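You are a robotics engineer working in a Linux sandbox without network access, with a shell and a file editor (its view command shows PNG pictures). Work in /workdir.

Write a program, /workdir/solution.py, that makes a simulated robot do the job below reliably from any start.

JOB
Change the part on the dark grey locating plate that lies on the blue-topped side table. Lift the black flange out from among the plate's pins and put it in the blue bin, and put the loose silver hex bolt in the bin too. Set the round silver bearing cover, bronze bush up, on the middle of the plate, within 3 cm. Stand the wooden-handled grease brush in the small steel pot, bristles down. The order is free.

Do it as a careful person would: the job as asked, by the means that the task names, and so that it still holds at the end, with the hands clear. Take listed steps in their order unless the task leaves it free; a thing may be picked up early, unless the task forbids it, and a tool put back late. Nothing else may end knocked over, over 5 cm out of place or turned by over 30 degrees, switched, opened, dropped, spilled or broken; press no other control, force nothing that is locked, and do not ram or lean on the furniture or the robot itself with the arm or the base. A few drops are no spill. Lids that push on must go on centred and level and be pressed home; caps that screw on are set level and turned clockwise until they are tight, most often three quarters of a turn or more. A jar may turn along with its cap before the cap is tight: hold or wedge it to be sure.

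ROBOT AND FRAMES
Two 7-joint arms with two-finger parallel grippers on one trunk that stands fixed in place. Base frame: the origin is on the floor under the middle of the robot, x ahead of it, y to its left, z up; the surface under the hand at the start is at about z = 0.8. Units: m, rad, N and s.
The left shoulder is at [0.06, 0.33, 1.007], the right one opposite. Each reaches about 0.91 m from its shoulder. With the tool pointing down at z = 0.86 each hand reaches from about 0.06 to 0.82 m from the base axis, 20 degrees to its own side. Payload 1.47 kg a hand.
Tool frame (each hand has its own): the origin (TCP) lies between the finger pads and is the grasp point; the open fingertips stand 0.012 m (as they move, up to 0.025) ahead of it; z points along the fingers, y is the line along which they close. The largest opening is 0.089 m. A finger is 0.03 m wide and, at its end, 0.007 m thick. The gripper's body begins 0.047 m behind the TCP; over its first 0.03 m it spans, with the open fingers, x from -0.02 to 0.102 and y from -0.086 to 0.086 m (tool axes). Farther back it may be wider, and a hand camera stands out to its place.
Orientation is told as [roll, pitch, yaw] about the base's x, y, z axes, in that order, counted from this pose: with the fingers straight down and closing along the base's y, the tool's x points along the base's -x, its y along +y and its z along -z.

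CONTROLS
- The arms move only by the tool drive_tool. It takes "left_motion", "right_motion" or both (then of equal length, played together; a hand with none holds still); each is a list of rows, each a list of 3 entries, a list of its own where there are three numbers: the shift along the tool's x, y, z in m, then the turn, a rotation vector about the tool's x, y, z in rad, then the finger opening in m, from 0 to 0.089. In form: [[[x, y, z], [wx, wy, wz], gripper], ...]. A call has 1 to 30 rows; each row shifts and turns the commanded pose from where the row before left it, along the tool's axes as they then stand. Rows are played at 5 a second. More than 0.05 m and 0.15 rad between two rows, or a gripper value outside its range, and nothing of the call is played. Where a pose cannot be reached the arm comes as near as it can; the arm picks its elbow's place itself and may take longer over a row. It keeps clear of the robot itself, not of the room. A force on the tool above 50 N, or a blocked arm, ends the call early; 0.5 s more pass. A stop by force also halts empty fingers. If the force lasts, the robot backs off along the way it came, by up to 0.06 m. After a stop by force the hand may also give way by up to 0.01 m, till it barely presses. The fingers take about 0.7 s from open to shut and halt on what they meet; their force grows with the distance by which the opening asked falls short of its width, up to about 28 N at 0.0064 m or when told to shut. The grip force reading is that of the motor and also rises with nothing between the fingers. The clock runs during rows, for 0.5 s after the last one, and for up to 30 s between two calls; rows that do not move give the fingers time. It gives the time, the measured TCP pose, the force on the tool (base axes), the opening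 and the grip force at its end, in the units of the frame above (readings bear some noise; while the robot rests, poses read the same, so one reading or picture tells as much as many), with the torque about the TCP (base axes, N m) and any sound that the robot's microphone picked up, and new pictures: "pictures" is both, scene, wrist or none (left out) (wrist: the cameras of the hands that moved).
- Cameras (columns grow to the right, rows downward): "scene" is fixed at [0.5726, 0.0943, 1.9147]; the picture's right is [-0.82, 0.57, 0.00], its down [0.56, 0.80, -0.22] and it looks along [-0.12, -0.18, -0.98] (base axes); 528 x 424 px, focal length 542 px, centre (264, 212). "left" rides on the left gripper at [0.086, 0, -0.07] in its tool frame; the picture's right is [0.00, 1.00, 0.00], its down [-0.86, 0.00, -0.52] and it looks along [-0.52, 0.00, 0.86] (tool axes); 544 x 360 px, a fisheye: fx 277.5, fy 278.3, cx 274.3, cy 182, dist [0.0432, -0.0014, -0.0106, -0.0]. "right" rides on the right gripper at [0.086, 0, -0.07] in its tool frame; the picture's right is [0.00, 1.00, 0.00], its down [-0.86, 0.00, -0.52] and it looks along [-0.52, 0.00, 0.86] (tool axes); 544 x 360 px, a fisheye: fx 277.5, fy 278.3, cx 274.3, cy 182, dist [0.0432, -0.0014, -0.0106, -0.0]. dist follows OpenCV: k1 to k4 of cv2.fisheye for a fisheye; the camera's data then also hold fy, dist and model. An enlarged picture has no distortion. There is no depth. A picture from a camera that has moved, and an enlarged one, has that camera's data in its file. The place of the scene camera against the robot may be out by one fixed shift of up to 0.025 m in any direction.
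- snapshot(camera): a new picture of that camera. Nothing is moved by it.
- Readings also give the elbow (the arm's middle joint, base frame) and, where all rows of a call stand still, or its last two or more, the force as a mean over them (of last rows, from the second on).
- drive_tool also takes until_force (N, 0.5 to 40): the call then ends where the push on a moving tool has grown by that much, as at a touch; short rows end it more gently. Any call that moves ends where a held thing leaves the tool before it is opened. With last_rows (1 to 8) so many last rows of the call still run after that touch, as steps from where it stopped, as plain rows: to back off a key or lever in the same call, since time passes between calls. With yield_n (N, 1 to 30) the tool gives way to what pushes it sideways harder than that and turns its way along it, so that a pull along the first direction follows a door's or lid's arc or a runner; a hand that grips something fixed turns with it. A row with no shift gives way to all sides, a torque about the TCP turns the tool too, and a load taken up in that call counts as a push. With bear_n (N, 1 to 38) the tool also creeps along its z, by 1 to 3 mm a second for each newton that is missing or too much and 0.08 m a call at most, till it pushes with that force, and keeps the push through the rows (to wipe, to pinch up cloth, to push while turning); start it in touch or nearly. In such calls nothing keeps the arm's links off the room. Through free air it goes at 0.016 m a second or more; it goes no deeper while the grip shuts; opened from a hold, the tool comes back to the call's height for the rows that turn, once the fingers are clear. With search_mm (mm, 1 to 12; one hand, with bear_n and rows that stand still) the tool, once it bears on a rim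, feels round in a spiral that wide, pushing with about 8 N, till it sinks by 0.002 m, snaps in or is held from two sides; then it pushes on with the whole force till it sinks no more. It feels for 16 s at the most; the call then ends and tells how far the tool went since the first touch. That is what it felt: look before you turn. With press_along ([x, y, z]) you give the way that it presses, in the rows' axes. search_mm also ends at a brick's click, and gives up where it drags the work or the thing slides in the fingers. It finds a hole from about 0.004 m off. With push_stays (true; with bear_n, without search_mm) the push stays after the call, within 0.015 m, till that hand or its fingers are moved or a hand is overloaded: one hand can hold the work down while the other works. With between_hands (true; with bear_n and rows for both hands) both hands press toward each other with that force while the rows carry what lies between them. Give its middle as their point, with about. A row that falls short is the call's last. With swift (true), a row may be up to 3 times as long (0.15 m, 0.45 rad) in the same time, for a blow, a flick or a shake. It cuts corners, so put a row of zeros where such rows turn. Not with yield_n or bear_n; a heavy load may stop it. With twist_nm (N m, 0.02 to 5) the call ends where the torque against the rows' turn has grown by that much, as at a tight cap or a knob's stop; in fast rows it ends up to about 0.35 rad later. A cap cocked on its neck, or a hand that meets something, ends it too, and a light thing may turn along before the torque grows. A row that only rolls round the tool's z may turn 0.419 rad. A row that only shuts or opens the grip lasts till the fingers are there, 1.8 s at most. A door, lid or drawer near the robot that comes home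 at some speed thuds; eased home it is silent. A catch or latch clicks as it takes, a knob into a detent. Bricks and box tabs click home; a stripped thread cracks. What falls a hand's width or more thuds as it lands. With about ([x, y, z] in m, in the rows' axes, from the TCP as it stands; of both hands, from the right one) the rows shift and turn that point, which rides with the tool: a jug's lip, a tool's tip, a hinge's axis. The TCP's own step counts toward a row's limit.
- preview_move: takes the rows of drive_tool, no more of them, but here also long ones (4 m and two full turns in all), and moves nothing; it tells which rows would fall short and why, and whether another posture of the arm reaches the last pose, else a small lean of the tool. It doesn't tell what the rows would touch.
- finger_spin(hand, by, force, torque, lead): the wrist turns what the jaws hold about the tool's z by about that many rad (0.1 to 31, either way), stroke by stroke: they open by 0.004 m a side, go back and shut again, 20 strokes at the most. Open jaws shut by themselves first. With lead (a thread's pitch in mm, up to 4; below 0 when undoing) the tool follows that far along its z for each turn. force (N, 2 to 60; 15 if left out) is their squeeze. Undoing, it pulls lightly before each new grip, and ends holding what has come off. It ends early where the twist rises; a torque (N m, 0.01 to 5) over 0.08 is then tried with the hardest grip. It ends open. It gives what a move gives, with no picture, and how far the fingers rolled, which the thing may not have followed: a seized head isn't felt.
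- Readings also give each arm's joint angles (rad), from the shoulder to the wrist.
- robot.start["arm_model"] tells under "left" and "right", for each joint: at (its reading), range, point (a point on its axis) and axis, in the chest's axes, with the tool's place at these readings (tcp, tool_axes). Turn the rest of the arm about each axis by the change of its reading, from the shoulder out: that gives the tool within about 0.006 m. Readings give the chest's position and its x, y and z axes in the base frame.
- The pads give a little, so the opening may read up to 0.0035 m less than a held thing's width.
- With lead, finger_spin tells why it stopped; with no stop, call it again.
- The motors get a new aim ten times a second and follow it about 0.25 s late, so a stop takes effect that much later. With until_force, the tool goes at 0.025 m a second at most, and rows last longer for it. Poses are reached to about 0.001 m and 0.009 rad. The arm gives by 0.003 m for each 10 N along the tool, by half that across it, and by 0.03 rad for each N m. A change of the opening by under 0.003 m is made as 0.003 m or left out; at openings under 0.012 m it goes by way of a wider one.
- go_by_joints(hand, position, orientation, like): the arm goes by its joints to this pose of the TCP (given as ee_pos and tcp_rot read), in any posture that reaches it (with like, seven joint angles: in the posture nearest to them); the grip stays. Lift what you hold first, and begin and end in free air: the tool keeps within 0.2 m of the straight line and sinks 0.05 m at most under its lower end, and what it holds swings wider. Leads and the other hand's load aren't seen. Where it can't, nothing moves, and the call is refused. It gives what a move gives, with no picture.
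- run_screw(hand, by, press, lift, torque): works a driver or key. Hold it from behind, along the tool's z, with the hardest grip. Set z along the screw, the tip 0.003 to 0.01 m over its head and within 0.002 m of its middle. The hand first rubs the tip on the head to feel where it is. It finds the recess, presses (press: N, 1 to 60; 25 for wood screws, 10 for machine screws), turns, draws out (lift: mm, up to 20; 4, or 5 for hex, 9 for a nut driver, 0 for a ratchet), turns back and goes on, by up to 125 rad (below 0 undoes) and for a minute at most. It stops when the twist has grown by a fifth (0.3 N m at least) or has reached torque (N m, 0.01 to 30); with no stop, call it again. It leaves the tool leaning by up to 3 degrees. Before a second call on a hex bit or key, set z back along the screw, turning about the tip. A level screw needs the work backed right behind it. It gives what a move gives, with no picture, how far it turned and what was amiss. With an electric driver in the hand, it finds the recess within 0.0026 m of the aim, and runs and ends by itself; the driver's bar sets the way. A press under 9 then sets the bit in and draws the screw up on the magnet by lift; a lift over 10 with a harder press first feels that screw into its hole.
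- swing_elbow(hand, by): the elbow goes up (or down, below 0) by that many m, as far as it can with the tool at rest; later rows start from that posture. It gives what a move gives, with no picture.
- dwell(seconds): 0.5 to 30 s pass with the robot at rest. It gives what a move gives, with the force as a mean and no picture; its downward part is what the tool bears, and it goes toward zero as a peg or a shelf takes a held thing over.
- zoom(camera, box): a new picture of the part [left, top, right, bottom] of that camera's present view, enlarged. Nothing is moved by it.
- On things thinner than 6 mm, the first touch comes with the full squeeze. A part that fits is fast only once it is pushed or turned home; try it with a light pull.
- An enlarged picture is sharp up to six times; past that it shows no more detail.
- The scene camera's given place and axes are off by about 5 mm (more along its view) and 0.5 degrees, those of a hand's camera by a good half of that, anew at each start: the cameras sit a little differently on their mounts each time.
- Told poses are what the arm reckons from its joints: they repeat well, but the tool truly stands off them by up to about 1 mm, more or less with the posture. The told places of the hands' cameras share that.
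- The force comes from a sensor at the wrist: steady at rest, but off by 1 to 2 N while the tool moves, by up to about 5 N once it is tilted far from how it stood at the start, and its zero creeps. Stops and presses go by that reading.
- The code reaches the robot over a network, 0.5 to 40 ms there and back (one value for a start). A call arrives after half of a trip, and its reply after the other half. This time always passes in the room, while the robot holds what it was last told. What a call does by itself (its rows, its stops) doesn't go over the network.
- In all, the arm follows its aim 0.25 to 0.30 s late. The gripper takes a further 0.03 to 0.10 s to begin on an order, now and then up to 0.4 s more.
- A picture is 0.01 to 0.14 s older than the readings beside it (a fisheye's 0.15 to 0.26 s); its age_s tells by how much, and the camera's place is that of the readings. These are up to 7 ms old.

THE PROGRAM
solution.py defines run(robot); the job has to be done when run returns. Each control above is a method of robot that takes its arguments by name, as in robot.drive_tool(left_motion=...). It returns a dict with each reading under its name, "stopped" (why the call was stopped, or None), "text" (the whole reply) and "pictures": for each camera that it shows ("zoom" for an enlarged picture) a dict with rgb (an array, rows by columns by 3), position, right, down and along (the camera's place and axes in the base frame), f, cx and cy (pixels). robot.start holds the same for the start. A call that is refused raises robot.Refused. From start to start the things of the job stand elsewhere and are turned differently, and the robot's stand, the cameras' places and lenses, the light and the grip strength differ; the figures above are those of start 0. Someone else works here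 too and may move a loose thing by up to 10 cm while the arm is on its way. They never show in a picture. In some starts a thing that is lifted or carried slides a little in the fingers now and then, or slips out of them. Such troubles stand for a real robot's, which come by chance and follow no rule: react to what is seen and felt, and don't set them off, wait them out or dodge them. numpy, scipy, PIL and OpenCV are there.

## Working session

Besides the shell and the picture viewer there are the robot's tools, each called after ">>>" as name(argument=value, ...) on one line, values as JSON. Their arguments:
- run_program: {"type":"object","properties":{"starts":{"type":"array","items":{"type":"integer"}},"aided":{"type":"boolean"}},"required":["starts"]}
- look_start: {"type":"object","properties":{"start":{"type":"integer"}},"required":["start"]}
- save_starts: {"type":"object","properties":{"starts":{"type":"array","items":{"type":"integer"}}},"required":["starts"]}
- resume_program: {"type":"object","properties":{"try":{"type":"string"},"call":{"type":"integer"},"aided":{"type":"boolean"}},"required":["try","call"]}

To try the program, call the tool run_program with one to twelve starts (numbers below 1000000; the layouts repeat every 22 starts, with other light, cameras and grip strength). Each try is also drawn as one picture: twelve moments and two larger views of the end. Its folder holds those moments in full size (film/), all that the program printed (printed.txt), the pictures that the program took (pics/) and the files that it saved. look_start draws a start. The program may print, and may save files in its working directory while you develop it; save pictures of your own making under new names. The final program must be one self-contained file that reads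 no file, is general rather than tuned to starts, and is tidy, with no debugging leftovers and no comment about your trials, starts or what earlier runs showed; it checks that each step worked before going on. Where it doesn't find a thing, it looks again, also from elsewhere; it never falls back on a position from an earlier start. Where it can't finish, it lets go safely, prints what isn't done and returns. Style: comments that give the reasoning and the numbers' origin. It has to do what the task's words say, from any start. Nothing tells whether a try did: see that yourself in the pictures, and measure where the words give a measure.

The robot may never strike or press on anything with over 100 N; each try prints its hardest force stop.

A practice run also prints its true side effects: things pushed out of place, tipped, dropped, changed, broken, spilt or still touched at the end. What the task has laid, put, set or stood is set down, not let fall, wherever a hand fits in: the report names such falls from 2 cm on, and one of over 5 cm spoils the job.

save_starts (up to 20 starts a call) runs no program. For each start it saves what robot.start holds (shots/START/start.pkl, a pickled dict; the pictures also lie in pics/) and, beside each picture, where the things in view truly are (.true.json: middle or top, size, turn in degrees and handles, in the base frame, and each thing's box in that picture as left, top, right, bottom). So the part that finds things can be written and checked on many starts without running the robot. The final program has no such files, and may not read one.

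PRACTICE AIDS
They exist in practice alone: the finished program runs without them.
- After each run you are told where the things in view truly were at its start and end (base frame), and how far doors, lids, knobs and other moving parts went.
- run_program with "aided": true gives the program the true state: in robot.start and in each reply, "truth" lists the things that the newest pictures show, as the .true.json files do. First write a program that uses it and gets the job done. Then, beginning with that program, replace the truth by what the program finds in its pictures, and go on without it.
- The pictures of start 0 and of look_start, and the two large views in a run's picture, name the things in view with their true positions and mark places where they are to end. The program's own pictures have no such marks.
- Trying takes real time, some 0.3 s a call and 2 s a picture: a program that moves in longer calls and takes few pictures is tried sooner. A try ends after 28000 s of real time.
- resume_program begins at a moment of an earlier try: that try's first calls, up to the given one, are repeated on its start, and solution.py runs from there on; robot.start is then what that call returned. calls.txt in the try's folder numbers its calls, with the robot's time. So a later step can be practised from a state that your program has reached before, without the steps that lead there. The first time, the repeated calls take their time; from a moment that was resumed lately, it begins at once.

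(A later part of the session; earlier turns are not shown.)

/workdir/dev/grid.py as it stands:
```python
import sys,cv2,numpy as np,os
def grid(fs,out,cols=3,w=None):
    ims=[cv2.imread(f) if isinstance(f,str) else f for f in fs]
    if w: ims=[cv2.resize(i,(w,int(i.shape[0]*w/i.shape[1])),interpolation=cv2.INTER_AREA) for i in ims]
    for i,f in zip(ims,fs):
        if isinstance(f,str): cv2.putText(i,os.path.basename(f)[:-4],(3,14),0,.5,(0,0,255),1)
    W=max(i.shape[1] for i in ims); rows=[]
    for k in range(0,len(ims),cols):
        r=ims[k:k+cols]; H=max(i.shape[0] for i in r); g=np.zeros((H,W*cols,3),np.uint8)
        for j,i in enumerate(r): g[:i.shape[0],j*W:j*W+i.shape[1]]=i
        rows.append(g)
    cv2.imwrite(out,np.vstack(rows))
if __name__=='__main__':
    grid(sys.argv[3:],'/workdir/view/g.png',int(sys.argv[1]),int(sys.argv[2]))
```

```bash
cd /workdir && for s in 0 20; do echo "=== $s"; cat runs/008_start$s/log.txt | cut -c1-220; done; cat dev/t_plan2.py; cat dev/data.py
```

```text
=== 0
 10  20.1 survey pla 23!! bin 25!! fla 23!! cov 24!! pot 25!! bru 25!! bol 25!! missing [] []
 18  37.1 survey pla 3 bin 4 fla 2 cov 2 pot 4 bru 4 bol 3 missing [] []
 19  37.1 PLAN flange staged right room 20 h20 t27 [ 0.738 -0.048  0.868] -> right room 20 h50 t27 [ 0.424 -0.045  0.854]
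 21  47.4 look right flange pla 3 bin 4 fla 2 cov 2 pot 4 bru 4 bol 3
 23  50.5 look right flange pla 2 bin 4 fla 1 cov 2 pot 4 bru 4 bol 3
 25  53.8 look right flange pla 2 bin 4 fla 1 cov 2 pot 4 bru 4 bol 3
 28  58.8 look right None pla 2 bin 4 cov 2 pot 4 bru 4 bol 3 *fla 1 [-0.014 -0.001  0.015] 0.0466
 29  58.8   put True right room 20 h60 t27 [ 0.424 -0.045  0.852]
 31  63.3 look right None pla 2 bin 2 cov 2 pot 4 bru 4 bol 3 *fla 2 [-0.014 -0.     0.015] 0.0466
 33  69.5 look right None pla 2 bin 2 cov 1 pot 4 bru 4 bol 2 *fla 1 [-0.016 -0.     0.019] 0.0462
 34  69.5   put True right room 20 h40 t20 [ 0.427 -0.045  0.856]
 37  74.3 look right None pla 2 bin 3 cov 1 pot 4 bru 4 bol 2 *fla 4 [-0.016 -0.001  0.023] 0.0462
 38  74.3   put True right room 20 h-30 t6 [ 0.431 -0.057  0.857]
 41  79.4 look right None pla 2 bin 3 cov 2 pot 2 bru 2 bol 2 *fla 1 [-0.018 -0.001  0.026] 0.0462
 42  79.4   put True right room 20 h-20 t-7 [ 0.44  -0.058  0.856]
 45  83.1 look right None pla 2 bin 3 cov 1 pot 2 bru 2 bol 2 *fla 2 [-0.017 -0.001  0.027] 0.0462
 46  83.1   put True right room 20 h-10 t-19 [ 0.444 -0.056  0.852]
 49  87.0 look right None pla 2 bin 3 cov 1 pot 2 bru 2 bol 2 *fla 1 [-0.015 -0.001  0.028] 0.0462
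 53  90.3 look right None pla 2 bin 3 cov 1 pot 2 bru 2 bol 2 *fla 4 [-0.009 -0.003  0.033] 0.0462
 55  96.4 look right None pla 2 bin 3 cov 1 pot 2 bru 2 bol 2 *fla 2 [-0.011  0.002  0.034] 0.0462
 55  96.4   put True right room 14 h-10 t-35 [ 0.449 -0.053  0.854]
 56 100.3 stop stopped in row 15 (right hand): the force on the tool changed by as much as was asked; the [([0.4495, -0.0533, 0.8492], [0.3, 1.2, -8.9], 0.0462)]
 57 100.3 look right None pla 2 bin 3 cov 1 pot 2 bru 2 bol 2 *fla 5 [-0.005  0.001  0.034] 0.0462
 57 100.3   put True right room 14 h-10 t-36 [ 0.444 -0.054  0.857]
 59 104.5 DONE flange
 66 112.8 survey pla 2 bin 3 fla 3 cov 1 pot 4 bru 2 bol 2 missing [] []
 67 112.8 PLAN flange  left room 20 h-50 t8 [ 0.427 -0.051  0.854] -> left room 8 h-50 t8 [0.44  0.11  0.857]
 69 123.4 look left flange pla 2 bin 3 fla 1 cov 1 pot 2 bru 2 bol 2
 71 127.1 look left flange pla 2 bin 3 fla 1 cov 1 pot 1 bru 1 bol 2
 73 130.6 look left flange pla 2 bin 3 fla 0 cov 1 pot 138!! bru 1 bol 2
 76 135.6 look left None pla 2 bin 3 cov 1 pot 138!! bru 1 bol 2 *fla 1 [-0.008 -0.     0.02 ] 0.0477
 77 135.6   put False left room 8 h-50 t8 [0.44  0.111 0.856]
 79 138.4 look left bin pla 2 bin 0 cov 1 pot 2 bru 1 bol 2 *fla 0 [-0.008  0.     0.02 ] 0.0477
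 81 145.1 look left bin pla 2 bin 0 cov 1 pot 2 bru 1 bol 2 *fla 1 [-0.008  0.     0.02 ] 0.0477
 81 145.1   put False left room 6 h-50 t8 [0.442 0.11  0.856]
 82 148.5 stop stopped in row 11 (left hand): the force on the tool changed by as much as was asked; the  [([0.4419, 0.1108, 0.859], [-1.1, 0.0, -11.3], 0.0477)]
 83 148.5   follow bin None (360, 544, 3)
 87 148.5 look left bin pla 2 bin 0 cov 1 pot 2 bru 1 bol 2 *fla 1 [-0.008  0.     0.02 ] 0.0477
 89 154.3 DONE flange
 96 163.0 survey pla 2 bin 0 fla 3 cov 1 pot 2 bru 1 bol 2 missing [] []
 97 163.0 PLAN bolt staged right room 2 h441 t0 [ 0.326 -0.005  0.824] -> right room 20 h30 t0 [ 0.405 -0.05   0.825]
 99 173.2 look right bolt pla 2 bin 2 fla 3 cov 1 pot 4 bru 1 bol 5
101 178.3   follow bolt None (360, 544, 3)
105 178.3   follow bolt None (848, 1056, 3)
105 178.3 look right bolt pla 2 bin 2 fla 3 cov 1 pot 4 bru 1 bol 5
107 182.9 look right bolt pla 2 bin 2 fla 3 cov 1 pot 4 bru 1 bol 114!!
108 185.6 SETBACK in transfer no grip is in reach and has room
114 193.2 survey pla 2 bin 2 fla 3 cov 1 pot 4 bru 1 bol 3 missing [] []
115 193.2 PLAN bolt staged right room 2 h442 t0 [ 0.328 -0.005  0.824] -> right room 20 h30 t0 [ 0.405 -0.05   0.825]
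117 203.4 look right bolt pla 2 bin 2 fla 3 cov 1 pot 3 bru 1 bol 4
119 208.6   follow bolt None (360, 544, 3)
123 208.6   follow bolt None (848, 1056, 3)
123 208.6 look right bolt pla 2 bin 2 fla 3 cov 1 pot 3 bru 1 bol 4
125 212.5 look right bolt pla 2 bin 2 fla 3 cov 1 pot 3 bru 1 bol 134!!
126 215.2 SETBACK in transfer no grip is in reach and has room
132 222.9 survey pla 2 bin 2 fla 3 cov 1 pot 3 bru 1 bol 3 missing [] []
133 222.9 PLAN bolt staged right room 2 h443 t0 [ 0.329 -0.005  0.824] -> right room 20 h20 t0 [ 0.405 -0.05   0.825]
135 233.2 look right bolt pla 2 bin 2 fla 3 cov 1 pot 3 bru 1 bol 4
137 238.4   follow bolt None (360, 544, 3)
141 238.4   follow bolt None (848, 1056, 3)
141 238.4 look right bolt pla 2 bin 2 fla 3 cov 1 pot 3 bru 1 bol 4
143 242.3 look right bolt pla 2 bin 2 fla 3 cov 1 pot 3 bru 1 bol 115!!
144 245.0 SETBACK in transfer no grip is in reach and has room
150 252.8 survey pla 2 bin 2 fla 3 cov 1 pot 3 bru 1 bol 3 missing [] []
151 252.8 PLAN bolt staged right room 2 h443 t0 [ 0.328 -0.005  0.824] -> right room 20 h20 t0 [ 0.405 -0.05   0.825]
153 263.1 look right bolt pla 2 bin 3 fla 3 cov 1 pot 3 bru 1 bol 4
155 268.2   follow bolt None (360, 544, 3)
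159 268.2   follow bolt None (848, 1056, 3)
159 268.2 look right bolt pla 2 bin 3 fla 3 cov 1 pot 3 bru 1 bol 4
161 272.1 look right bolt pla 2 bin 3 fla 3 cov 1 pot 3 bru 1 bol 114!!
162 274.8 SETBACK in transfer no grip is in reach and has room
168 282.7 survey pla 2 bin 3 fla 3 cov 1 pot 3 bru 1 bol 3 missing [] []
169 282.7 PLAN bolt staged right room 2 h442 t0 [ 0.328 -0.005  0.824] -> right room 20 h140 t0 [ 0.405 -0.05   0.825]
171 293.1 look right bolt pla 2 bin 3 fla 3 cov 1 pot 3 bru 1 bol 4
173 298.3   follow bolt None (360, 544, 3)
177 298.3   follow bolt None (848, 1056, 3)
177 298.3 look right bolt pla 2 bin 3 fla 3 cov 1 pot 3 bru 1 bol 4
179 302.1 look right bolt pla 2 bin 3 fla 3 cov 1 pot 3 bru 1 bol 115!!
180 304.8 SETBACK in transfer no grip is in reach and has room
186 312.9 survey pla 2 bin 3 fla 3 cov 1 pot 3 bru 1 bol 3 missing [] []
187 312.9 PLAN bolt staged right room 2 h443 t0 [ 0.328 -0.005  0.824] -> right room 20 h30 t0 [ 0.405 -0.05   0.825]
189 324.5 look right bolt pla 2 bin 3 fla 3 cov 1 pot 3 bru 1 bol 3
191 329.6   follow bolt None (360, 544, 3)
195 329.6   follow bolt None (848, 1056, 3)
195 329.6 look right bolt pla 2 bin 3 fla 3 cov 1 pot 3 bru 1 bol 3
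197 333.4 look right bolt pla 2 bin 3 fla 3 cov 1 pot 3 bru 1 bol 114!!
198 336.2 SETBACK in transfer no grip is in reach and has room
204 344.2 survey pla 2 bin 3 fla 3 cov 1 pot 3 bru 1 bol 3 missing [] []
205 344.2 PLAN bolt staged right room 2 h443 t0 [ 0.328 -0.005  0.824] -> right room 20 h40 t0 [ 0.405 -0.065  0.825]
207 354.6 look right bolt pla 2 bin 3 fla 3 cov 1 pot 3 bru 1 bol 4
209 359.6   follow bolt None (360, 544, 3)
213 359.6   follow bolt None (848, 1056, 3)
213 359.6 look right bolt pla 2 bin 3 fla 3 cov 1 pot 3 bru 1 bol 4
215 363.5 look right bolt pla 2 bin 3 fla 3 cov 1 pot 3 bru 1 bol 114!!
216 366.2 SETBACK in transfer no grip is in reach and has room
222 374.4 survey pla 2 bin 3 fla 3 cov 1 pot 3 bru 1 bol 3 missing [] []
223 374.4 PLAN bolt staged right room 2 h443 t0 [ 0.329 -0.005  0.824] -> right room 20 h-40 t0 [ 0.405 -0.05   0.825]
225 384.9 look right bolt pla 2 bin 3 fla 3 cov 1 pot 3 bru 1 bol 4
227 390.2   follow bolt None (360, 544, 3)
231 390.2   follow bolt None (848, 1056, 3)
231 390.2 look right bolt pla 2 bin 3 fla 3 cov 1 pot 3 bru 1 bol 4
233 394.2 look right bolt pla 2 bin 3 fla 3 cov 1 pot 3 bru 1 bol 115!!
234 396.9 SETBACK in transfer no grip is in reach and has room
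240 405.1 survey pla 2 bin 3 fla 3 cov 1 pot 3 bru 1 bol 3 missing [] []
241 405.1 PLAN cover  right room 20 h20 t20 [ 0.495 -0.151  0.837] -> right room 20 h20 t20 [ 0.732 -0.049  0.851]
243 414.2 look right cover pla 2 bin 3 fla 3 cov 2 pot 3 bru 1 bol 2
245 418.4 look right cover pla 2 bin 3 fla 3 cov 1 pot 3 bru 1 bol 2
247 421.6 look right cover pla 2 bin 3 fla 3 cov 1 pot 3 bru 1 bol 2
249 424.9 stop stopped in row 5 (right hand): the held thing left the tool; the commanded pose is now the [([0.4941, -0.1497, 0.9281], [-0.2, -0.5, 0.5], 0.0)]
249 424.9 SETBACK in transfer stopped in row 5 (right hand): the held thing left the tool; the commanded pose is now the measured one
256 433.2 survey pla 2 bin 3 fla 3 cov 2 pot 3 bru 1 bol 2 missing [] []
257 433.2 PLAN cover  right room 20 h20 t20 [ 0.495 -0.151  0.837] -> right room 20 h20 t20 [ 0.732 -0.049  0.851]
259 441.7 look right cover pla 2 bin 3 fla 3 cov 2 pot 3 bru 1 bol 2
261 445.9 look right cover pla 2 bin 3 fla 3 cov 2 pot 3 bru 1 bol 2
263 449.1 look right cover pla 2 bin 3 fla 3 cov 1 pot 3 bru 1 bol 2
266 453.8 look right None pla 2 bin 3 fla 4 pot 3 bru 1 bol 3 *cov 2 [-0.005 -0.001  0.013] 0.0503
267 453.8   put False right room 20 h20 t20 [ 0.732 -0.05   0.85 ]
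269 457.1 look right plate pla 2 bin 3 fla 4 pot 3 bru 1 bol 3 *cov 2 [-0.005 -0.     0.013] 0.0503
271 462.9 look right plate pla 2 bin 3 fla 4 pot 3 bru 1 bol 3 *cov 1 [-0.005 -0.     0.013] 0.0503
272 466.1 stop stopped in row 11 (right hand): the force on the tool changed by as much as was asked; the [([0.7318, -0.0495, 0.8518], [0.3, -0.3, -1.1], 0.0503)]
273 466.1 look right plate pla 2 bin 3 fla 4 pot 3 bru 1 bol 3 *cov 2 [-0.005 -0.001  0.014] 0.0503
275 470.5 DONE cover
282 479.5 survey pla 2 bin 3 fla 3 cov 2 pot 3 bru 1 bol 3 missing [] []
283 479.5 preview left hand would fall short: row 9, 10 (row 9: the arm would meet the other arm; short by 0.139 m and 0.0 rad; another posture of the arm reaches the l
284 479.5 preview left hand would fall short: row 18 (row 18: the arm would meet the other arm; short by 0.091 m and 0.0 rad; no clear posture reaches the last pose fro
285 479.5 PLAN brush  left room 10 h360 t50 [ 0.273 -0.156  0.829] -> left room 14 h-120 t-40 [ 0.281 -0.097  0.924]
288 490.9 look left brush pla 2 bin 3 fla 3 cov 2 pot 1 bru 1 bol 2
290 495.7 look left brush pla 2 bin 3 fla 3 cov 2 pot 1 bru 2 bol 5
292 499.1 look left brush pla 2 bin 3 fla 3 cov 2 pot 1 bru 2 bol 5
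295 503.5 look left None pla 2 bin 3 fla 3 cov 2 pot 1 bol 2 *bru 1 [0.01  0.001 0.04 ] 0.0196
296 503.5 preview left hand would fall short: row 9 (row 9: the arm would meet the other arm; short by 0.022 m and 0.0 rad; no clear posture reaches the last pose from 
297 503.5   put False left room 14 h0 t-42 [ 0.309 -0.084  0.923]
299 507.9 look left pot pla 2 bin 3 fla 3 cov 2 pot 1 bol 2 *bru 1 [0.009 0.001 0.041] 0.0196
301 514.0   follow pot False (360, 544, 3)
305 514.0   follow pot None (848, 1056, 3)
305 514.0 SETBACK in transfer the pot is not where it was
306 514.0   follow pot False (360, 544, 3)
306 514.0 look left None pla 2 bin 3 fla 3 cov 2 pot 1 bol 3 *bru 0 [0.009 0.001 0.041] 0.0196
307 514.0   put True left room 20 h40 t50 [ 0.436 -0.088  0.83 ]
310 521.4 look left None pla 2 bin 2 fla 1 cov 1 pot 1 bol 1 *bru 1 [0.008 0.    0.042] 0.0192
312 527.6 look left None pla 2 bin 2 fla 1 cov 1 pot 1 bol 2 *bru 1 [0.008 0.    0.042] 0.0192
313 530.9 stop stopped in row 12 (left hand): the force on the tool changed by as much as was asked; the  [([0.4359, -0.089, 0.8303], [0.5, 1.2, 2.7], 0.0192)]
314 530.9 look left None pla 2 bin 2 fla 1 cov 1 pot 1 bol 1 *bru 1 [0.009 0.    0.043] 0.0192
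324 545.7 survey pla 2 bin 2 fla 1 cov 1 pot 1 bru 2 bol 1 missing [] []
325 545.7 PLAN brush  right room 20 h39 t30 [ 0.431 -0.092  0.831] -> right room 20 h40 t-60 [ 0.304 -0.073  0.932]
327 555.1 look right brush pla 2 bin 4 fla 4 cov 1 pot 1 bru 3 bol 3
329 559.9 look right brush pla 2 bin 4 fla 4 cov 1 pot 1 bru 1 bol 1
331 563.4 look right brush pla 2 bin 4 fla 4 cov 1 pot 1 bru 1 bol 1
334 567.8 look right None pla 2 bin 3 fla 3 cov 1 pot 1 bol 2 *bru 2 [ 0.029 -0.     0.038] 0.0192
335 567.8   put False right room 20 h40 t-60 [ 0.304 -0.073  0.931]
337 572.2   follow pot None (360, 544, 3)
341 572.2   follow pot None (848, 1056, 3)
341 572.2 look right pot pla 2 bin 3 fla 3 cov 1 pot 1 bol 2 *bru 1 [ 0.029 -0.     0.038] 0.0192
343 578.6 look right pot pla 2 bin 3 fla 3 cov 1 pot 1 bol 2 *bru 2 [ 0.029 -0.     0.038] 0.0192
344 581.7 stop stopped in row 11 (right hand): the force on the tool changed by as much as was asked; the [([0.3043, -0.073, 0.93], [1.2, -0.6, 0.6], 0.0192)]
345 581.7   follow pot None (360, 544, 3)
349 581.7   follow pot None (848, 1056, 3)
349 581.7 look right pot pla 2 bin 3 fla 3 cov 1 pot 1 bol 2 *bru 1 [ 0.029 -0.     0.038] 0.0192
351 586.2 DONE brush
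357 593.1 survey pla 2 bin 3 fla 3 cov 1 pot 1 bol 2 missing [] []
357 593.1 END cpu 107
=== 20
 10  19.9 survey pla 26!! bin 26!! fla 25!! cov 23!! pot 24!! bru 22!! bol 24!! missing [] []
 18  37.2 survey pla 3 bin 5 fla 3 cov 3 pot 4 bru 3 bol 3 missing [] []
 19  37.2 PLAN flange staged right room 14 h50 t50 [ 0.787 -0.046  0.868] -> right room 20 h70 t50 [0.707 0.196 0.854]
 21  47.4 look right flange pla 2 bin 5 fla 2 cov 3 pot 4 bru 3 bol 3
 23  50.5 look right flange pla 2 bin 5 fla 1 cov 3 pot 4 bru 3 bol 3
 25  53.7 look right flange pla 1 bin 5 fla 1 cov 3 pot 4 bru 3 bol 3
 28  58.7 look right None pla 1 bin 5 cov 3 pot 4 bru 3 bol 3 *fla 1 [-0.018 -0.     0.008] 0.0467
 29  58.7   put True right room 20 h70 t50 [0.707 0.21  0.852]
 31  62.0 look right None pla 1 bin 5 cov 3 pot 4 bru 3 bol 3 *fla 1 [-0.018 -0.     0.008] 0.0467
 33  68.0 look right None pla 1 bin 5 cov 3 pot 4 bru 3 bol 3 *fla 1 [-0.019 -0.     0.008] 0.0464
 34  71.1 stop stopped in row 12 (right hand): the force on the tool changed by as much as was asked; the [([0.7073, 0.2096, 0.8558], [-3.1, -0.1, -9.4], 0.0464)]
 35  71.1 look right None pla 1 bin 5 cov 3 pot 4 bru 3 bol 3 *fla 1 [-0.019  0.     0.008] 0.0464
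 37  76.0 DONE flange
 45  87.3 survey pla 1 bin 5 fla 3 cov 3 pot 4 bru 3 bol 3 missing [] []
 46  87.3 PLAN flange  left room 20 h-10 t8 [0.715 0.202 0.854] -> left room 8 h-50 t8 [0.497 0.097 0.857]
 48  96.8 look left flange pla 1 bin 5 fla 1 cov 3 pot 1 bru 3 bol 3
 50 100.4 look left flange pla 1 bin 5 fla 1 cov 3 pot 1 bru 3 bol 3
 52 103.7 look left flange pla 1 bin 5 fla 1 cov 3 pot 1 bru 3 bol 3
 55 107.9 look left None pla 1 bin 5 cov 3 pot 1 bru 3 bol 3 *fla 1 [-0.009  0.     0.021] 0.048
 56 107.9   put False left room 8 h-50 t8 [0.497 0.097 0.858]
 58 112.0 look left bin pla 1 bin 2 cov 3 pot 1 bru 1 bol 1 *fla 1 [-0.008  0.     0.021] 0.048
 58 112.0   put False left room 6 h-50 t9 [0.5   0.098 0.857]
 60 118.7 look left bin pla 1 bin 2 cov 3 pot 1 bru 1 bol 1 *fla 0 [-0.009  0.     0.021] 0.048
 61 122.2 stop stopped in row 11 (left hand): the force on the tool changed by as much as was asked; the  [([0.5007, 0.0973, 0.8588], [0.3, -0.1, -11.2], 0.048)]
 62 122.2   follow bin None (360, 544, 3)
 66 122.2 look left bin pla 1 bin 2 cov 3 pot 1 bru 1 bol 1 *fla 1 [-0.008  0.     0.02 ] 0.048
 68 127.8 DONE flange
 75 136.5 survey pla 1 bin 2 fla 4 cov 3 pot 1 bru 1 bol 1 missing [] []
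 76 136.5 PLAN bolt staged left room 8 h261 t-25 [ 0.375 -0.008  0.829] -> left room 20 h-100 t-25 [ 0.42  -0.051  0.83 ]
 78 146.8 look left bolt pla 1 bin 2 fla 4 cov 3 pot 2 bru 1 bol 1
 80 152.1 look left bolt pla 1 bin 11/10deg!! fla 4 cov 3 pot 2 bru 1 bol 6
 81 154.6 SETBACK in transfer no grip is in reach and has room
 87 162.9 survey pla 1 bin 5 fla 4 cov 3 pot 2 bru 1 bol 6 missing [] []
 88 162.9 PLAN bolt staged left room 14 h257 t-25 [ 0.374 -0.014  0.829] -> left room 20 h-100 t-25 [ 0.42  -0.051  0.83 ]
 90 173.2 look left bolt pla 46!! bin 5 fla 4 cov 3 pot 3 bru 1 bol 1
 92 178.7   follow flange False (360, 544, 3)
 92 178.7 look left bolt pla 46!! bin 161/127deg!! fla 4 cov 3 pot 3 bru 1 bol 6
 94 181.4 PLAN bolt  left room 20 h347 t0 [ 0.37  -0.012  0.826] -> left room 10 h-30 t0 [0.588 0.197 0.83 ]
 96 188.8 look left bolt pla 46!! bin 161/127deg!! fla 0 cov 3 pot 3 bru 0 bol 1
 97 193.2 stop stopped in row 5 (left hand): the force on the tool changed by as much as was asked; the c [([0.3716, -0.0074, 0.9046], [0.1, 0.0, 0.4], 0.0376)]
 97 193.2 SETBACK in transfer stopped in row 5 (left hand): the force on the tool changed by as much as was asked; the commanded pose now lies on the row's line, as far along as the tool got
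104 202.8 survey pla 3 bin 5 fla 0 cov 3 pot 3 bru 0 bol 1 missing [] []
105 202.8 PLAN bolt staged right room 14 h444 t45 [ 0.375 -0.013  0.828] -> right room 20 h70 t45 [ 0.418 -0.055  0.829]
107 213.3 look right bolt pla 3 bin 1 fla 3 cov 3 pot 1 bru 0 bol 2
109 218.1 look right bolt pla 3 bin 1 fla 4 cov 3 pot 1 bru 0 bol 1
111 221.4 look right bolt pla 3 bin 1 fla 4 cov 3 pot 1 bru 0 bol 1
114 225.6 look right None pla 3 bin 1 fla 2 cov 3 pot 1 bru 0 *bol 1 [-0.011  0.     0.018] 0.0488
115 225.6   put True right room 20 h70 t45 [ 0.418 -0.055  0.829]
117 227.6 look right None pla 4 bin 1 fla 4 cov 3 pot 2 bru 0 *bol 0 [-0.011  0.     0.018] 0.0488
119 233.8 look right None pla 4 bin 1 fla 4 cov 3 pot 2 bru 0 *bol 1 [-0.011  0.     0.018] 0.0488
120 236.8 stop stopped in row 11 (right hand): the force on the tool changed by as much as was asked; the [([0.4192, -0.0541, 0.8282], [-3.1, -1.0, -0.8], 0.0483)]
121 236.8 look right None pla 4 bin 1 fla 4 cov 3 pot 2 bru 0 *bol 1 [-0.011  0.     0.018] 0.0483
123 240.6 DONE bolt
130 249.6 survey pla 3 bin 1 fla 4 cov 3 pot 2 bru 0 bol 4 missing [] []
131 249.6 PLAN bolt  left room 10 h341 t0 [ 0.419 -0.05   0.826] -> left room 10 h-20 t0 [0.4   0.105 0.83 ]
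133 262.3 look left bolt pla 3 bin 1 fla 4 cov 3 pot 1 bru 0 bol 1
135 267.0 look left bolt pla 3 bin 1 fla 4 cov 3 pot 1 bru 1 bol 1
137 270.4 look left bolt pla 3 bin 1 fla 4 cov 3 pot 1 bru 1 bol 1
140 274.7 look left None pla 3 bin 3 fla 1 cov 3 pot 1 bru 0 *bol 2 [0.005 0.    0.019] 0.0099
141 274.7   put False left room 10 h10 t0 [0.396 0.101 0.831]
143 277.3 look left bin pla 3 bin 2 fla 0 cov 3 pot 0 bru 0 *bol 1 [0.005 0.    0.019] 0.0099
145 283.8   follow bin None (360, 544, 3)
149 283.8 look left bin pla 3 bin 2 fla 1 cov 3 pot 0 bru 0 *bol 1 [0.005 0.    0.019] 0.0099
150 287.6 stop stopped in row 10 (left hand): the force on the tool changed by as much as was asked; the  [([0.3963, 0.103, 0.8308], [0.5, 0.3, 0.2], 0.0099)]
151 287.6   follow bin None (360, 544, 3)
155 287.6 look left bin pla 3 bin 2 fla 1 cov 3 pot 0 bru 0 *bol 2 [0.005 0.    0.019] 0.0099
157 292.4 DONE bolt
164 301.0 survey pla 3 bin 2 fla 1 cov 3 pot 0 bru 0 bol 2 missing [] []
165 301.0 PLAN cover  right room 20 h10 t35 [ 0.533 -0.208  0.838] -> right room 14 h50 t35 [ 0.783 -0.051  0.852]
167 310.4 look right cover pla 1 bin 2 fla 1 cov 1 pot 2 bru 0 bol 2
169 314.7 look right cover pla 1 bin 2 fla 1 cov 1 pot 2 bru 0 bol 2
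171 317.9 look right cover pla 1 bin 2 fla 1 cov 1 pot 2 bru 0 bol 2
174 322.2 look right None pla 2 bin 2 fla 1 pot 2 bru 0 bol 2 *cov 1 [-0.009  0.     0.012] 0.0512
175 322.2   put False right room 14 h50 t35 [ 0.781 -0.051  0.851]
177 325.8   follow bolt False (360, 544, 3)
177 325.8 look right plate pla 2 bin 2 fla 1 pot 2 bru 0 bol 2 *cov 2 [-0.009  0.     0.012] 0.0512
179 331.9 look right plate pla 1 bin 2 fla 1 pot 2 bru 0 bol 2 *cov 2 [-0.009  0.     0.011] 0.0512
180 335.4 stop stopped in row 11 (right hand): the force on the tool changed by as much as was asked; the [([0.7808, -0.0508, 0.8522], [-1.8, -0.2, -2.0], 0.0512)]
181 335.4 look right plate pla 1 bin 2 fla 1 pot 2 bru 0 bol 2 *cov 1 [-0.009 -0.     0.011] 0.0512
181 335.4   put False right room 10 h50 t36 [ 0.782 -0.05   0.85 ]
183 339.8 DONE cover
190 349.0 survey pla 1 bin 2 fla 1 cov 3 pot 2 bru 0 bol 3 missing [] []
191 349.0 preview left hand would fall short: row 15, 16 (row 15: the arm is stretched; short by 0.017 m and 0.192 rad; another posture of the arm reaches the last pose
192 349.0 preview left hand would fall short: row 14, 15, 16, 17 (row 14: the arm is stretched; short by 0.012 m and 0.122 rad; another posture of the arm reaches the l
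193 349.0 PLAN brush  left room 20 h359 t50 [ 0.308 -0.154  0.829] -> left room 20 h-140 t-40 [ 0.524 -0.061  0.939]
196 360.8 look left brush pla 1 bin 2 fla 1 cov 3 pot 2 bru 1 bol 3
198 365.7 look left brush pla 1 bin 2 fla 1 cov 3 pot 2 bru 1 bol 3
200 369.2 look left brush pla 1 bin 2 fla 1 cov 3 pot 2 bru 1 bol 3
203 373.4 look left None pla 1 bin 2 fla 1 cov 3 pot 2 bol 3 *bru 0 [0.02  0.    0.051] 0.0192
204 373.4   put False left room 20 h-140 t-41 [ 0.523 -0.061  0.938]
206 380.1 look left pot pla 1 bin 2 fla 1 cov 3 pot 2 bol 3 *bru 1 [ 0.019 -0.     0.052] 0.0192
208 386.7 look left pot pla 1 bin 2 fla 1 cov 3 pot 2 bol 3 *bru 0 [ 0.019 -0.     0.052] 0.0192
209 390.5 stop stopped in row 12 (left hand): the force on the tool changed by as much as was asked; the  [([0.5219, -0.0631, 0.9372], [0.6, 0.0, 0.3], 0.0192)]
210 390.5   follow plate False (360, 544, 3)
210 390.5   follow flange False (360, 544, 3)
210 390.5   follow bolt False (360, 544, 3)
210 390.5 look left pot pla 1 bin 38/87deg!! fla 1 cov 3 pot 2 bol 3 *bru 1 [ 0.019 -0.     0.052] 0.0192
211 390.5   put False left room 4 h170 t-41 [ 0.517 -0.046  0.938]
213 395.6 DONE brush
220 403.9 survey pla 1 bin 5 fla 1 cov 3 pot 2 bol 3 missing [] []
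220 403.9 END cpu 76
from data import *
import time
G=src('a_shapes','b_vision','c_plan','d_arms','e_world','f_job')
class Fake:
    Refused=KeyError
    def __init__(s,n): s.start=load(n)
    def preview_move(s,**k): return {'text':''}
def fakejob(s=0):
    j=G['Job'](Fake(s)); j.arms.park=lambda h:None; return j
def opt(o): return '%s %.0f h%.0f t%.0f'%(o.hand[0],o.room*1000,*np.degrees(o.pose[1:3]))
def setup(j,s):
    T={n:G['Frame'](*f) for n,f in from_truth(truth(s).values()).items()}; j.world.things=T
    j.world.table=T['plate'].apply([[-.46,-.19,0],[.18,-.19,0],[.18,.37,0],[-.46,.37,0]])[:,:2].astype(np.float32); return T
def playout(j,n):
    T=j.world.things; o=[]; j.staged=set()
    for k in range(3):
        try: p=j.plan(n)
        except G['Setback']: o.append(n+' NOPLAN'); break
        o.append('%s%s %s>%s'%(n[:3],'*' if p.staged else '',opt(p.pick),opt(p.put)[2:])); T[n]=p.put.pose.frame@G['as_gripped'](n,p.pick.pose.frame,T[n])
        if not p.staged:
            if n in('flange','bolt'): o[-1]+=' x%.0f'%(1000*T['bin'].inverse().apply(G['middle'](n,T[n]))[0])
            break
        j.staged.add(n)
    return o
if __name__=='__main__':
    j=fakejob()
    for s in range(22):
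        setup(j,s); t0=time.time()
        if len(j.world.things)<7: setup(j,s+22)
        if len(j.world.things)<7: print(s,'incomplete'); continue
        print(s,' | '.join(x for n in ('flange','bolt') for x in playout(j,n)),'%.0fs'%(time.time()-t0))
import sys,glob,os; sys.path.insert(0,'/workdir/dev')
from common import *
from grid import grid
def src(*names):
    g={}
    for n in names: exec(compile(open(f'/workdir/src/{n}.py').read(),n,'exec'),g)
    return g
S=src('a_shapes'); globals().update({k:v for k,v in S.items() if not k.startswith('__')})
NAMES={'dark drive flange':'flange','parts bin':'bin','hex bolt':'bolt','bearing cover':'cover','dark locating plate':'plate','grease brush':'brush','brush pot':'pot'}
def from_truth(tr):
    T={}
    for t in tr:
        if t['name'] not in NAMES or 'centre' not in t: continue
        n=NAMES[t['name']]; c=np.array(t['centre']); yaw=np.radians(t['yaw']+90)
        if n in('plate','bin'): T[n]=Frame(np.array([c[0],c[1],.8]),turn('z',yaw))
        elif n in ('brush','bolt'):
            R=turn('z',yaw)@turn('y',-np.pi/2); T[n]=Frame(c-R[:,2]*PROFILE[n][-1][1]/2,R)
        else: T[n]=Frame(c-UP*(.03 if n=='cover' else PROFILE[n][-1][1])/2,np.eye(3))
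    return T
RUNS=sorted(os.path.basename(p) for p in glob.glob('/workdir/runs/006*'))
```

```bash
cd /workdir && ls runs/ && ls runs/008_start0 && ls runs/008_start0/pics | head -30 && ls runs/008_start0/pics | wc -l && sed -n 95,110p runs/008_start0/calls.txt | cut -c1-200; cat dev/vis.py dev/common.py dev/grid.py; cat dev/t_hand.py
```

```text
003_start0
004_start0
005_start0
005_start1
005_start9
006_start0
006_start11
006_start14
006_start16
006_start2
006_start20
006_start3
006_start5
006_start7
006_start8
007_start0
007_start3
008_start0
008_start2
008_start20
008_start3
calls.txt
film
film.png
log.txt
noplan_108.pkl
noplan_126.pkl
noplan_144.pkl
noplan_162.pkl
noplan_180.pkl
noplan_198.pkl
noplan_216.pkl
noplan_234.pkl
pics
printed.txt
solution.py
000_left.json
000_left.png
000_right.json
000_right.png
000_scene.json
000_scene.png
009_zoom.json
009_zoom.png
010_zoom.json
010_zoom.png
011_zoom.json
011_zoom.png
012_zoom.json
012_zoom.png
015_right.json
015_right.png
019_zoom.json
019_zoom.png
020_zoom.json
020_zoom.png
021_zoom.json
021_zoom.png
022_zoom.json
022_zoom.png
027_right.json
027_right.png
029_right.json
029_right.png
032_right.json
032_right.png
374
95 163.1 s zoom
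96 163.1 s zoom
97 167.4 s preview_move
98 173.2 s drive_tool
99 173.2 s snapshot
100 178.3 s drive_tool
101 178.3 s snapshot
102 178.6 s zoom
103 178.7 s zoom
104 178.7 s zoom
105 178.7 s zoom
106 182.9 s drive_tool
107 182.9 s snapshot
108 185.6 s drive_tool
109 192.3 s drive_tool
110 193.2 s go_by_joints
import sys,time; sys.path.insert(0,'/workdir/dev')
from data import *
V=src('a_shapes','b_vision'); globals().update({k:v for k,v in V.items() if not k.startswith('__')})
def mosaic(tiles):
    a,b,c,d=[t['rgb'] for t in tiles]
    return dict(tiles[0],rgb=np.hstack([np.vstack([a,b]),np.vstack([c,d])]))
def tool(rd,h): return Frame(np.array(rd[h+'_ee_pos']),turn('xyz',rd[h+'_tcp_rot'])@np.diag([-1.,1,-1]))
def hand_cover(rd,h):
    P=hand_parts(rd[h+'_width'],.01); return [tool(rd,h).apply(p) for p in P[:1]+P[7:]]
COL={0:(255,0,0),1:(255,255,0),2:(0,128,255),3:(255,0,255),4:(0,255,0)}
def draw(view,found,S=2,only_edges=True):
    im=cv2.resize(view.picture['rgb'][...,::-1],None,fx=S,fy=S,interpolation=cv2.INTER_CUBIC)
    cv2.drawContours(im,cv2.findContours(cv2.resize(view.covered,None,fx=S,fy=S),cv2.RETR_LIST,1)[0],-1,(0,0,160),1)
    for n,f in found.items():
        m=marks_of(n,f.inverse().apply(view.camera.p))
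        for uv,k,w in zip(view.project(f.apply(m.points))*S-.5,m.kinds,m.weights):
            if k==4 or not only_edges: cv2.circle(im,tuple(np.round(np.clip(uv,-1e4,1e4)*16).astype(int)),14,COL[k] if w>0 else (0,0,255),-1,cv2.LINE_AA,4)
    return im
ORDER=('plate','bin','flange','cover','pot','brush','bolt')
def yaw_of(n,f): return bearing(f.axis) if n in LYING else bearing(f.R[:,0])
def calib(s):
    st=load(s); tc={h:table_colour(st['pictures'][h]) for h in('left','right','scene')}
    return tc,{h:mount_error(View(st['pictures'][h],tc[h]),tool(st,h))[0] for h in('left','right')}
def fixed(p,e):
    c=Frame(np.array(p['position']),np.array([p[k] for k in('right','down','along')]).T)@e
    return dict(p,position=c.p,right=c.R[:,0],down=c.R[:,1],along=c.R[:,2])
import json,pickle,numpy as np,cv2
def load(s): return pickle.load(open(f'/workdir/shots/{s}/start.pkl','rb'))
def truth(s):
    T={}
    for c in ('scene','left','right'):
        for t in json.load(open(f'/workdir/shots/{s}/pics/000_{c}.true.json'))['things']:
            if 'centre' in t: T.setdefault(t['name'],t)
    return T
from scipy.spatial.transform import Rotation as Rot
R0=np.diag([-1.,1,-1])
def rpy(r): return Rot.from_euler('xyz',r).as_matrix()@R0
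def pic(path):
    d=json.load(open(path+'.json')); d={k:(np.array(v) if isinstance(v,list) else v) for k,v in d.items()}
    d['rgb']=cv2.imread(path+'.png')[...,::-1].copy(); return d
def proj(c,P):
    P=np.asarray(P,float)-c['position']; x=P@c['right']; y=P@c['down']; z=P@c['along']
    if c.get('model')=='fisheye':
        r=np.hypot(x,y)+1e-12; t=np.arctan2(r,z); k=c['dist']; td=t*(1+k[0]*t**2+k[1]*t**4+k[2]*t**6+k[3]*t**8)
        return np.stack([c['cx']+c['f']*td*x/r,c['cy']+c['fy']*td*y/r],-1)
    return np.stack([c['cx']+c['f']*x/z,c['cy']+c['f']*y/z],-1)
def ray(c,u,v):
    x=(u-c['cx'])/c['f']; y=(v-c['cy'])/c.get('fy',c['f'])
    if c.get('model')=='fisheye':
        td=np.hypot(x,y); t=td; k=c['dist']
        for _ in range(20): t=td/(1+k[0]*t**2+k[1]*t**4+k[2]*t**6)
        s=np.tan(t)/td; x*=s;y*=s
    return c['right']*x+c['down']*y+c['along']
def onz(c,u,v,z):
    d=ray(c,u,v); return c['position']+d*(z-c['position'][2])/d[2]
def circ(x,y,z,r,n=90):
    a=np.linspace(0,2*np.pi,n); return np.c_[x+r*np.cos(a),y+r*np.sin(a),np.full(n,z)]
def overlay(c,curves,S=2,col=(0,255,0)):
    im=cv2.resize(c['rgb'][...,::-1],None,fx=S,fy=S,interpolation=cv2.INTER_CUBIC)
    for P in curves:
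        uv=proj(c,P)*S-.5
        cv2.polylines(im,[np.round(np.clip(uv,-1e4,1e4)*16).astype(np.int32)],False,col,1,cv2.LINE_AA,4)
    return im
def recs(run):
    f=open(f'/workdir/runs/{run}/pics.pkl','rb'); out=[]
    try:
        while True: out.append(pickle.load(f))
    except Exception: pass
    return out
import sys,cv2,numpy as np,os
def grid(fs,out,cols=3,w=None):
    ims=[cv2.imread(f) if isinstance(f,str) else f for f in fs]
    if w: ims=[cv2.resize(i,(w,int(i.shape[0]*w/i.shape[1])),interpolation=cv2.INTER_AREA) for i in ims]
    for i,f in zip(ims,fs):
        if isinstance(f,str): cv2.putText(i,os.path.basename(f)[:-4],(3,14),0,.5,(0,0,255),1)
    W=max(i.shape[1] for i in ims); rows=[]
    for k in range(0,len(ims),cols):
        r=ims[k:k+cols]; H=max(i.shape[0] for i in r); g=np.zeros((H,W*cols,3),np.uint8)
        for j,i in enumerate(r): g[:i.shape[0],j*W:j*W+i.shape[1]]=i
        rows.append(g)
    cv2.imwrite(out,np.vstack(rows))
if __name__=='__main__':
    grid(sys.argv[3:],'/workdir/view/g.png',int(sys.argv[1]),int(sys.argv[2]))
from vis import *
rng=np.random.default_rng(1); inv={v:k for k,v in NAMES.items()}; rows=[]; 
for run in RUNS:
    R=recs(run); s=int(run.split('start')[1]); st=load(s); tc={h:table_colour(st['pictures'][h]) for h in('left','right')}
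    for i,r in enumerate(R):
        h=r['cam']
        if h not in tc: continue
        T=from_truth(r['truth'].values()); cov=hand_cover(r['readings'],h); held=r['held'][1] if r['held'] else None
        if held=='brush' or r['truth']['brush']['centre'][2]>.83: continue
        if held: f=T.pop(held); cov+=[f.apply(p) for p in solid_parts(held,.01)]
        v=View(r['pic'],tc[h],cov)
        for n in T:
            if inv[n] not in r['fresh']: continue
            O={k:f for k,f in T.items() if k!=n}; d=np.linalg.norm(middle(n,T[n])-v.camera.p)
            f=Frame(T[n].p+.006*level(rng.uniform(0,7)),T[n].R)
            m=refine_resting(v,n,f,O,.005)
            if m.seen<.25: continue
            m=refine_resting(v,n,m.frame,O,.002)
            e=apart(middle(n,m.frame),middle(n,T[n]))*1000
            w=refine_resting(v,n,Frame(T[n].p+rng.uniform(.02,.08)*level(rng.uniform(0,7)),T[n].R),O,.005)
            rows.append((run,i,n,m.fit,m.seen,e,d,w.fit,w.seen,apart(middle(n,w.frame),middle(n,T[n]))*1000))
pickle.dump(rows,open('/tmp/rows.pkl','wb'))
for n in ORDER:
    for lo,hi in((.25,.5),(.5,1.1)):
        A=np.array([r[3:] for r in rows if r[2]==n and lo<=r[4]<hi]); W=np.array([r[7] for r in rows if r[2]==n and lo<=r[8]<hi and r[9]>10]+[0])
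        if len(A): print(n,lo,len(A),'fit',np.percentile(A[:,0],[0,3,10,50]).round(2),'err',np.percentile(A[:,2],[50,90,97,100]).round(1),'false',np.percentile(W,[50,90,97,100]).round(2))
```

```bash
cd /workdir && ls runs/008_start0/pics/*.png | xargs -n1 basename | grep -v zoom | tr '\n' ' ' | cut -c1-900; ls runs/006_start0; ls -la runs/006_start0/pics.pkl
```

```text
000_left.png 000_right.png 000_scene.png 015_right.png 027_right.png 029_right.png 032_right.png 035_right.png 039_right.png 042_right.png 046_right.png 051_right.png 056_right.png 061_right.png 065_right.png 068_right.png 070_right.png 085_left.png 087_left.png 090_left.png 093_left.png 097_left.png 099_left.png 102_left.png 120_right.png 122_right.png 129_right.png 141_right.png 143_right.png 149_right.png 161_right.png 163_right.png 170_right.png 181_right.png 183_right.png 190_right.png 201_right.png 203_right.png 209_right.png 221_right.png 223_right.png 229_right.png 240_right.png 242_right.png 249_right.png 260_right.png 262_right.png 268_right.png 279_right.png 281_right.png 283_right.png 296_right.png 298_right.png 300_right.png 303_right.png 307_right.png 309_right.png 311_right.png 327_left.png 329_left.png 331_left.png 334_left.png 338_left.png 341_left.png 346_left.png 350_l
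calls.txt
film
film.png
log.txt
pics
pics.pkl
printed.txt
solution.py
-rw-r--r-- 1 agent agent 34566695 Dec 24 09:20 runs/006_start0/pics.pkl
```

```bash
cd /workdir && python dev/grid.py 3 500 runs/008_start0/pics/{120_right,122_right,129_right,090_left,338_left,341_left}.png
```

```text
(no output)
```

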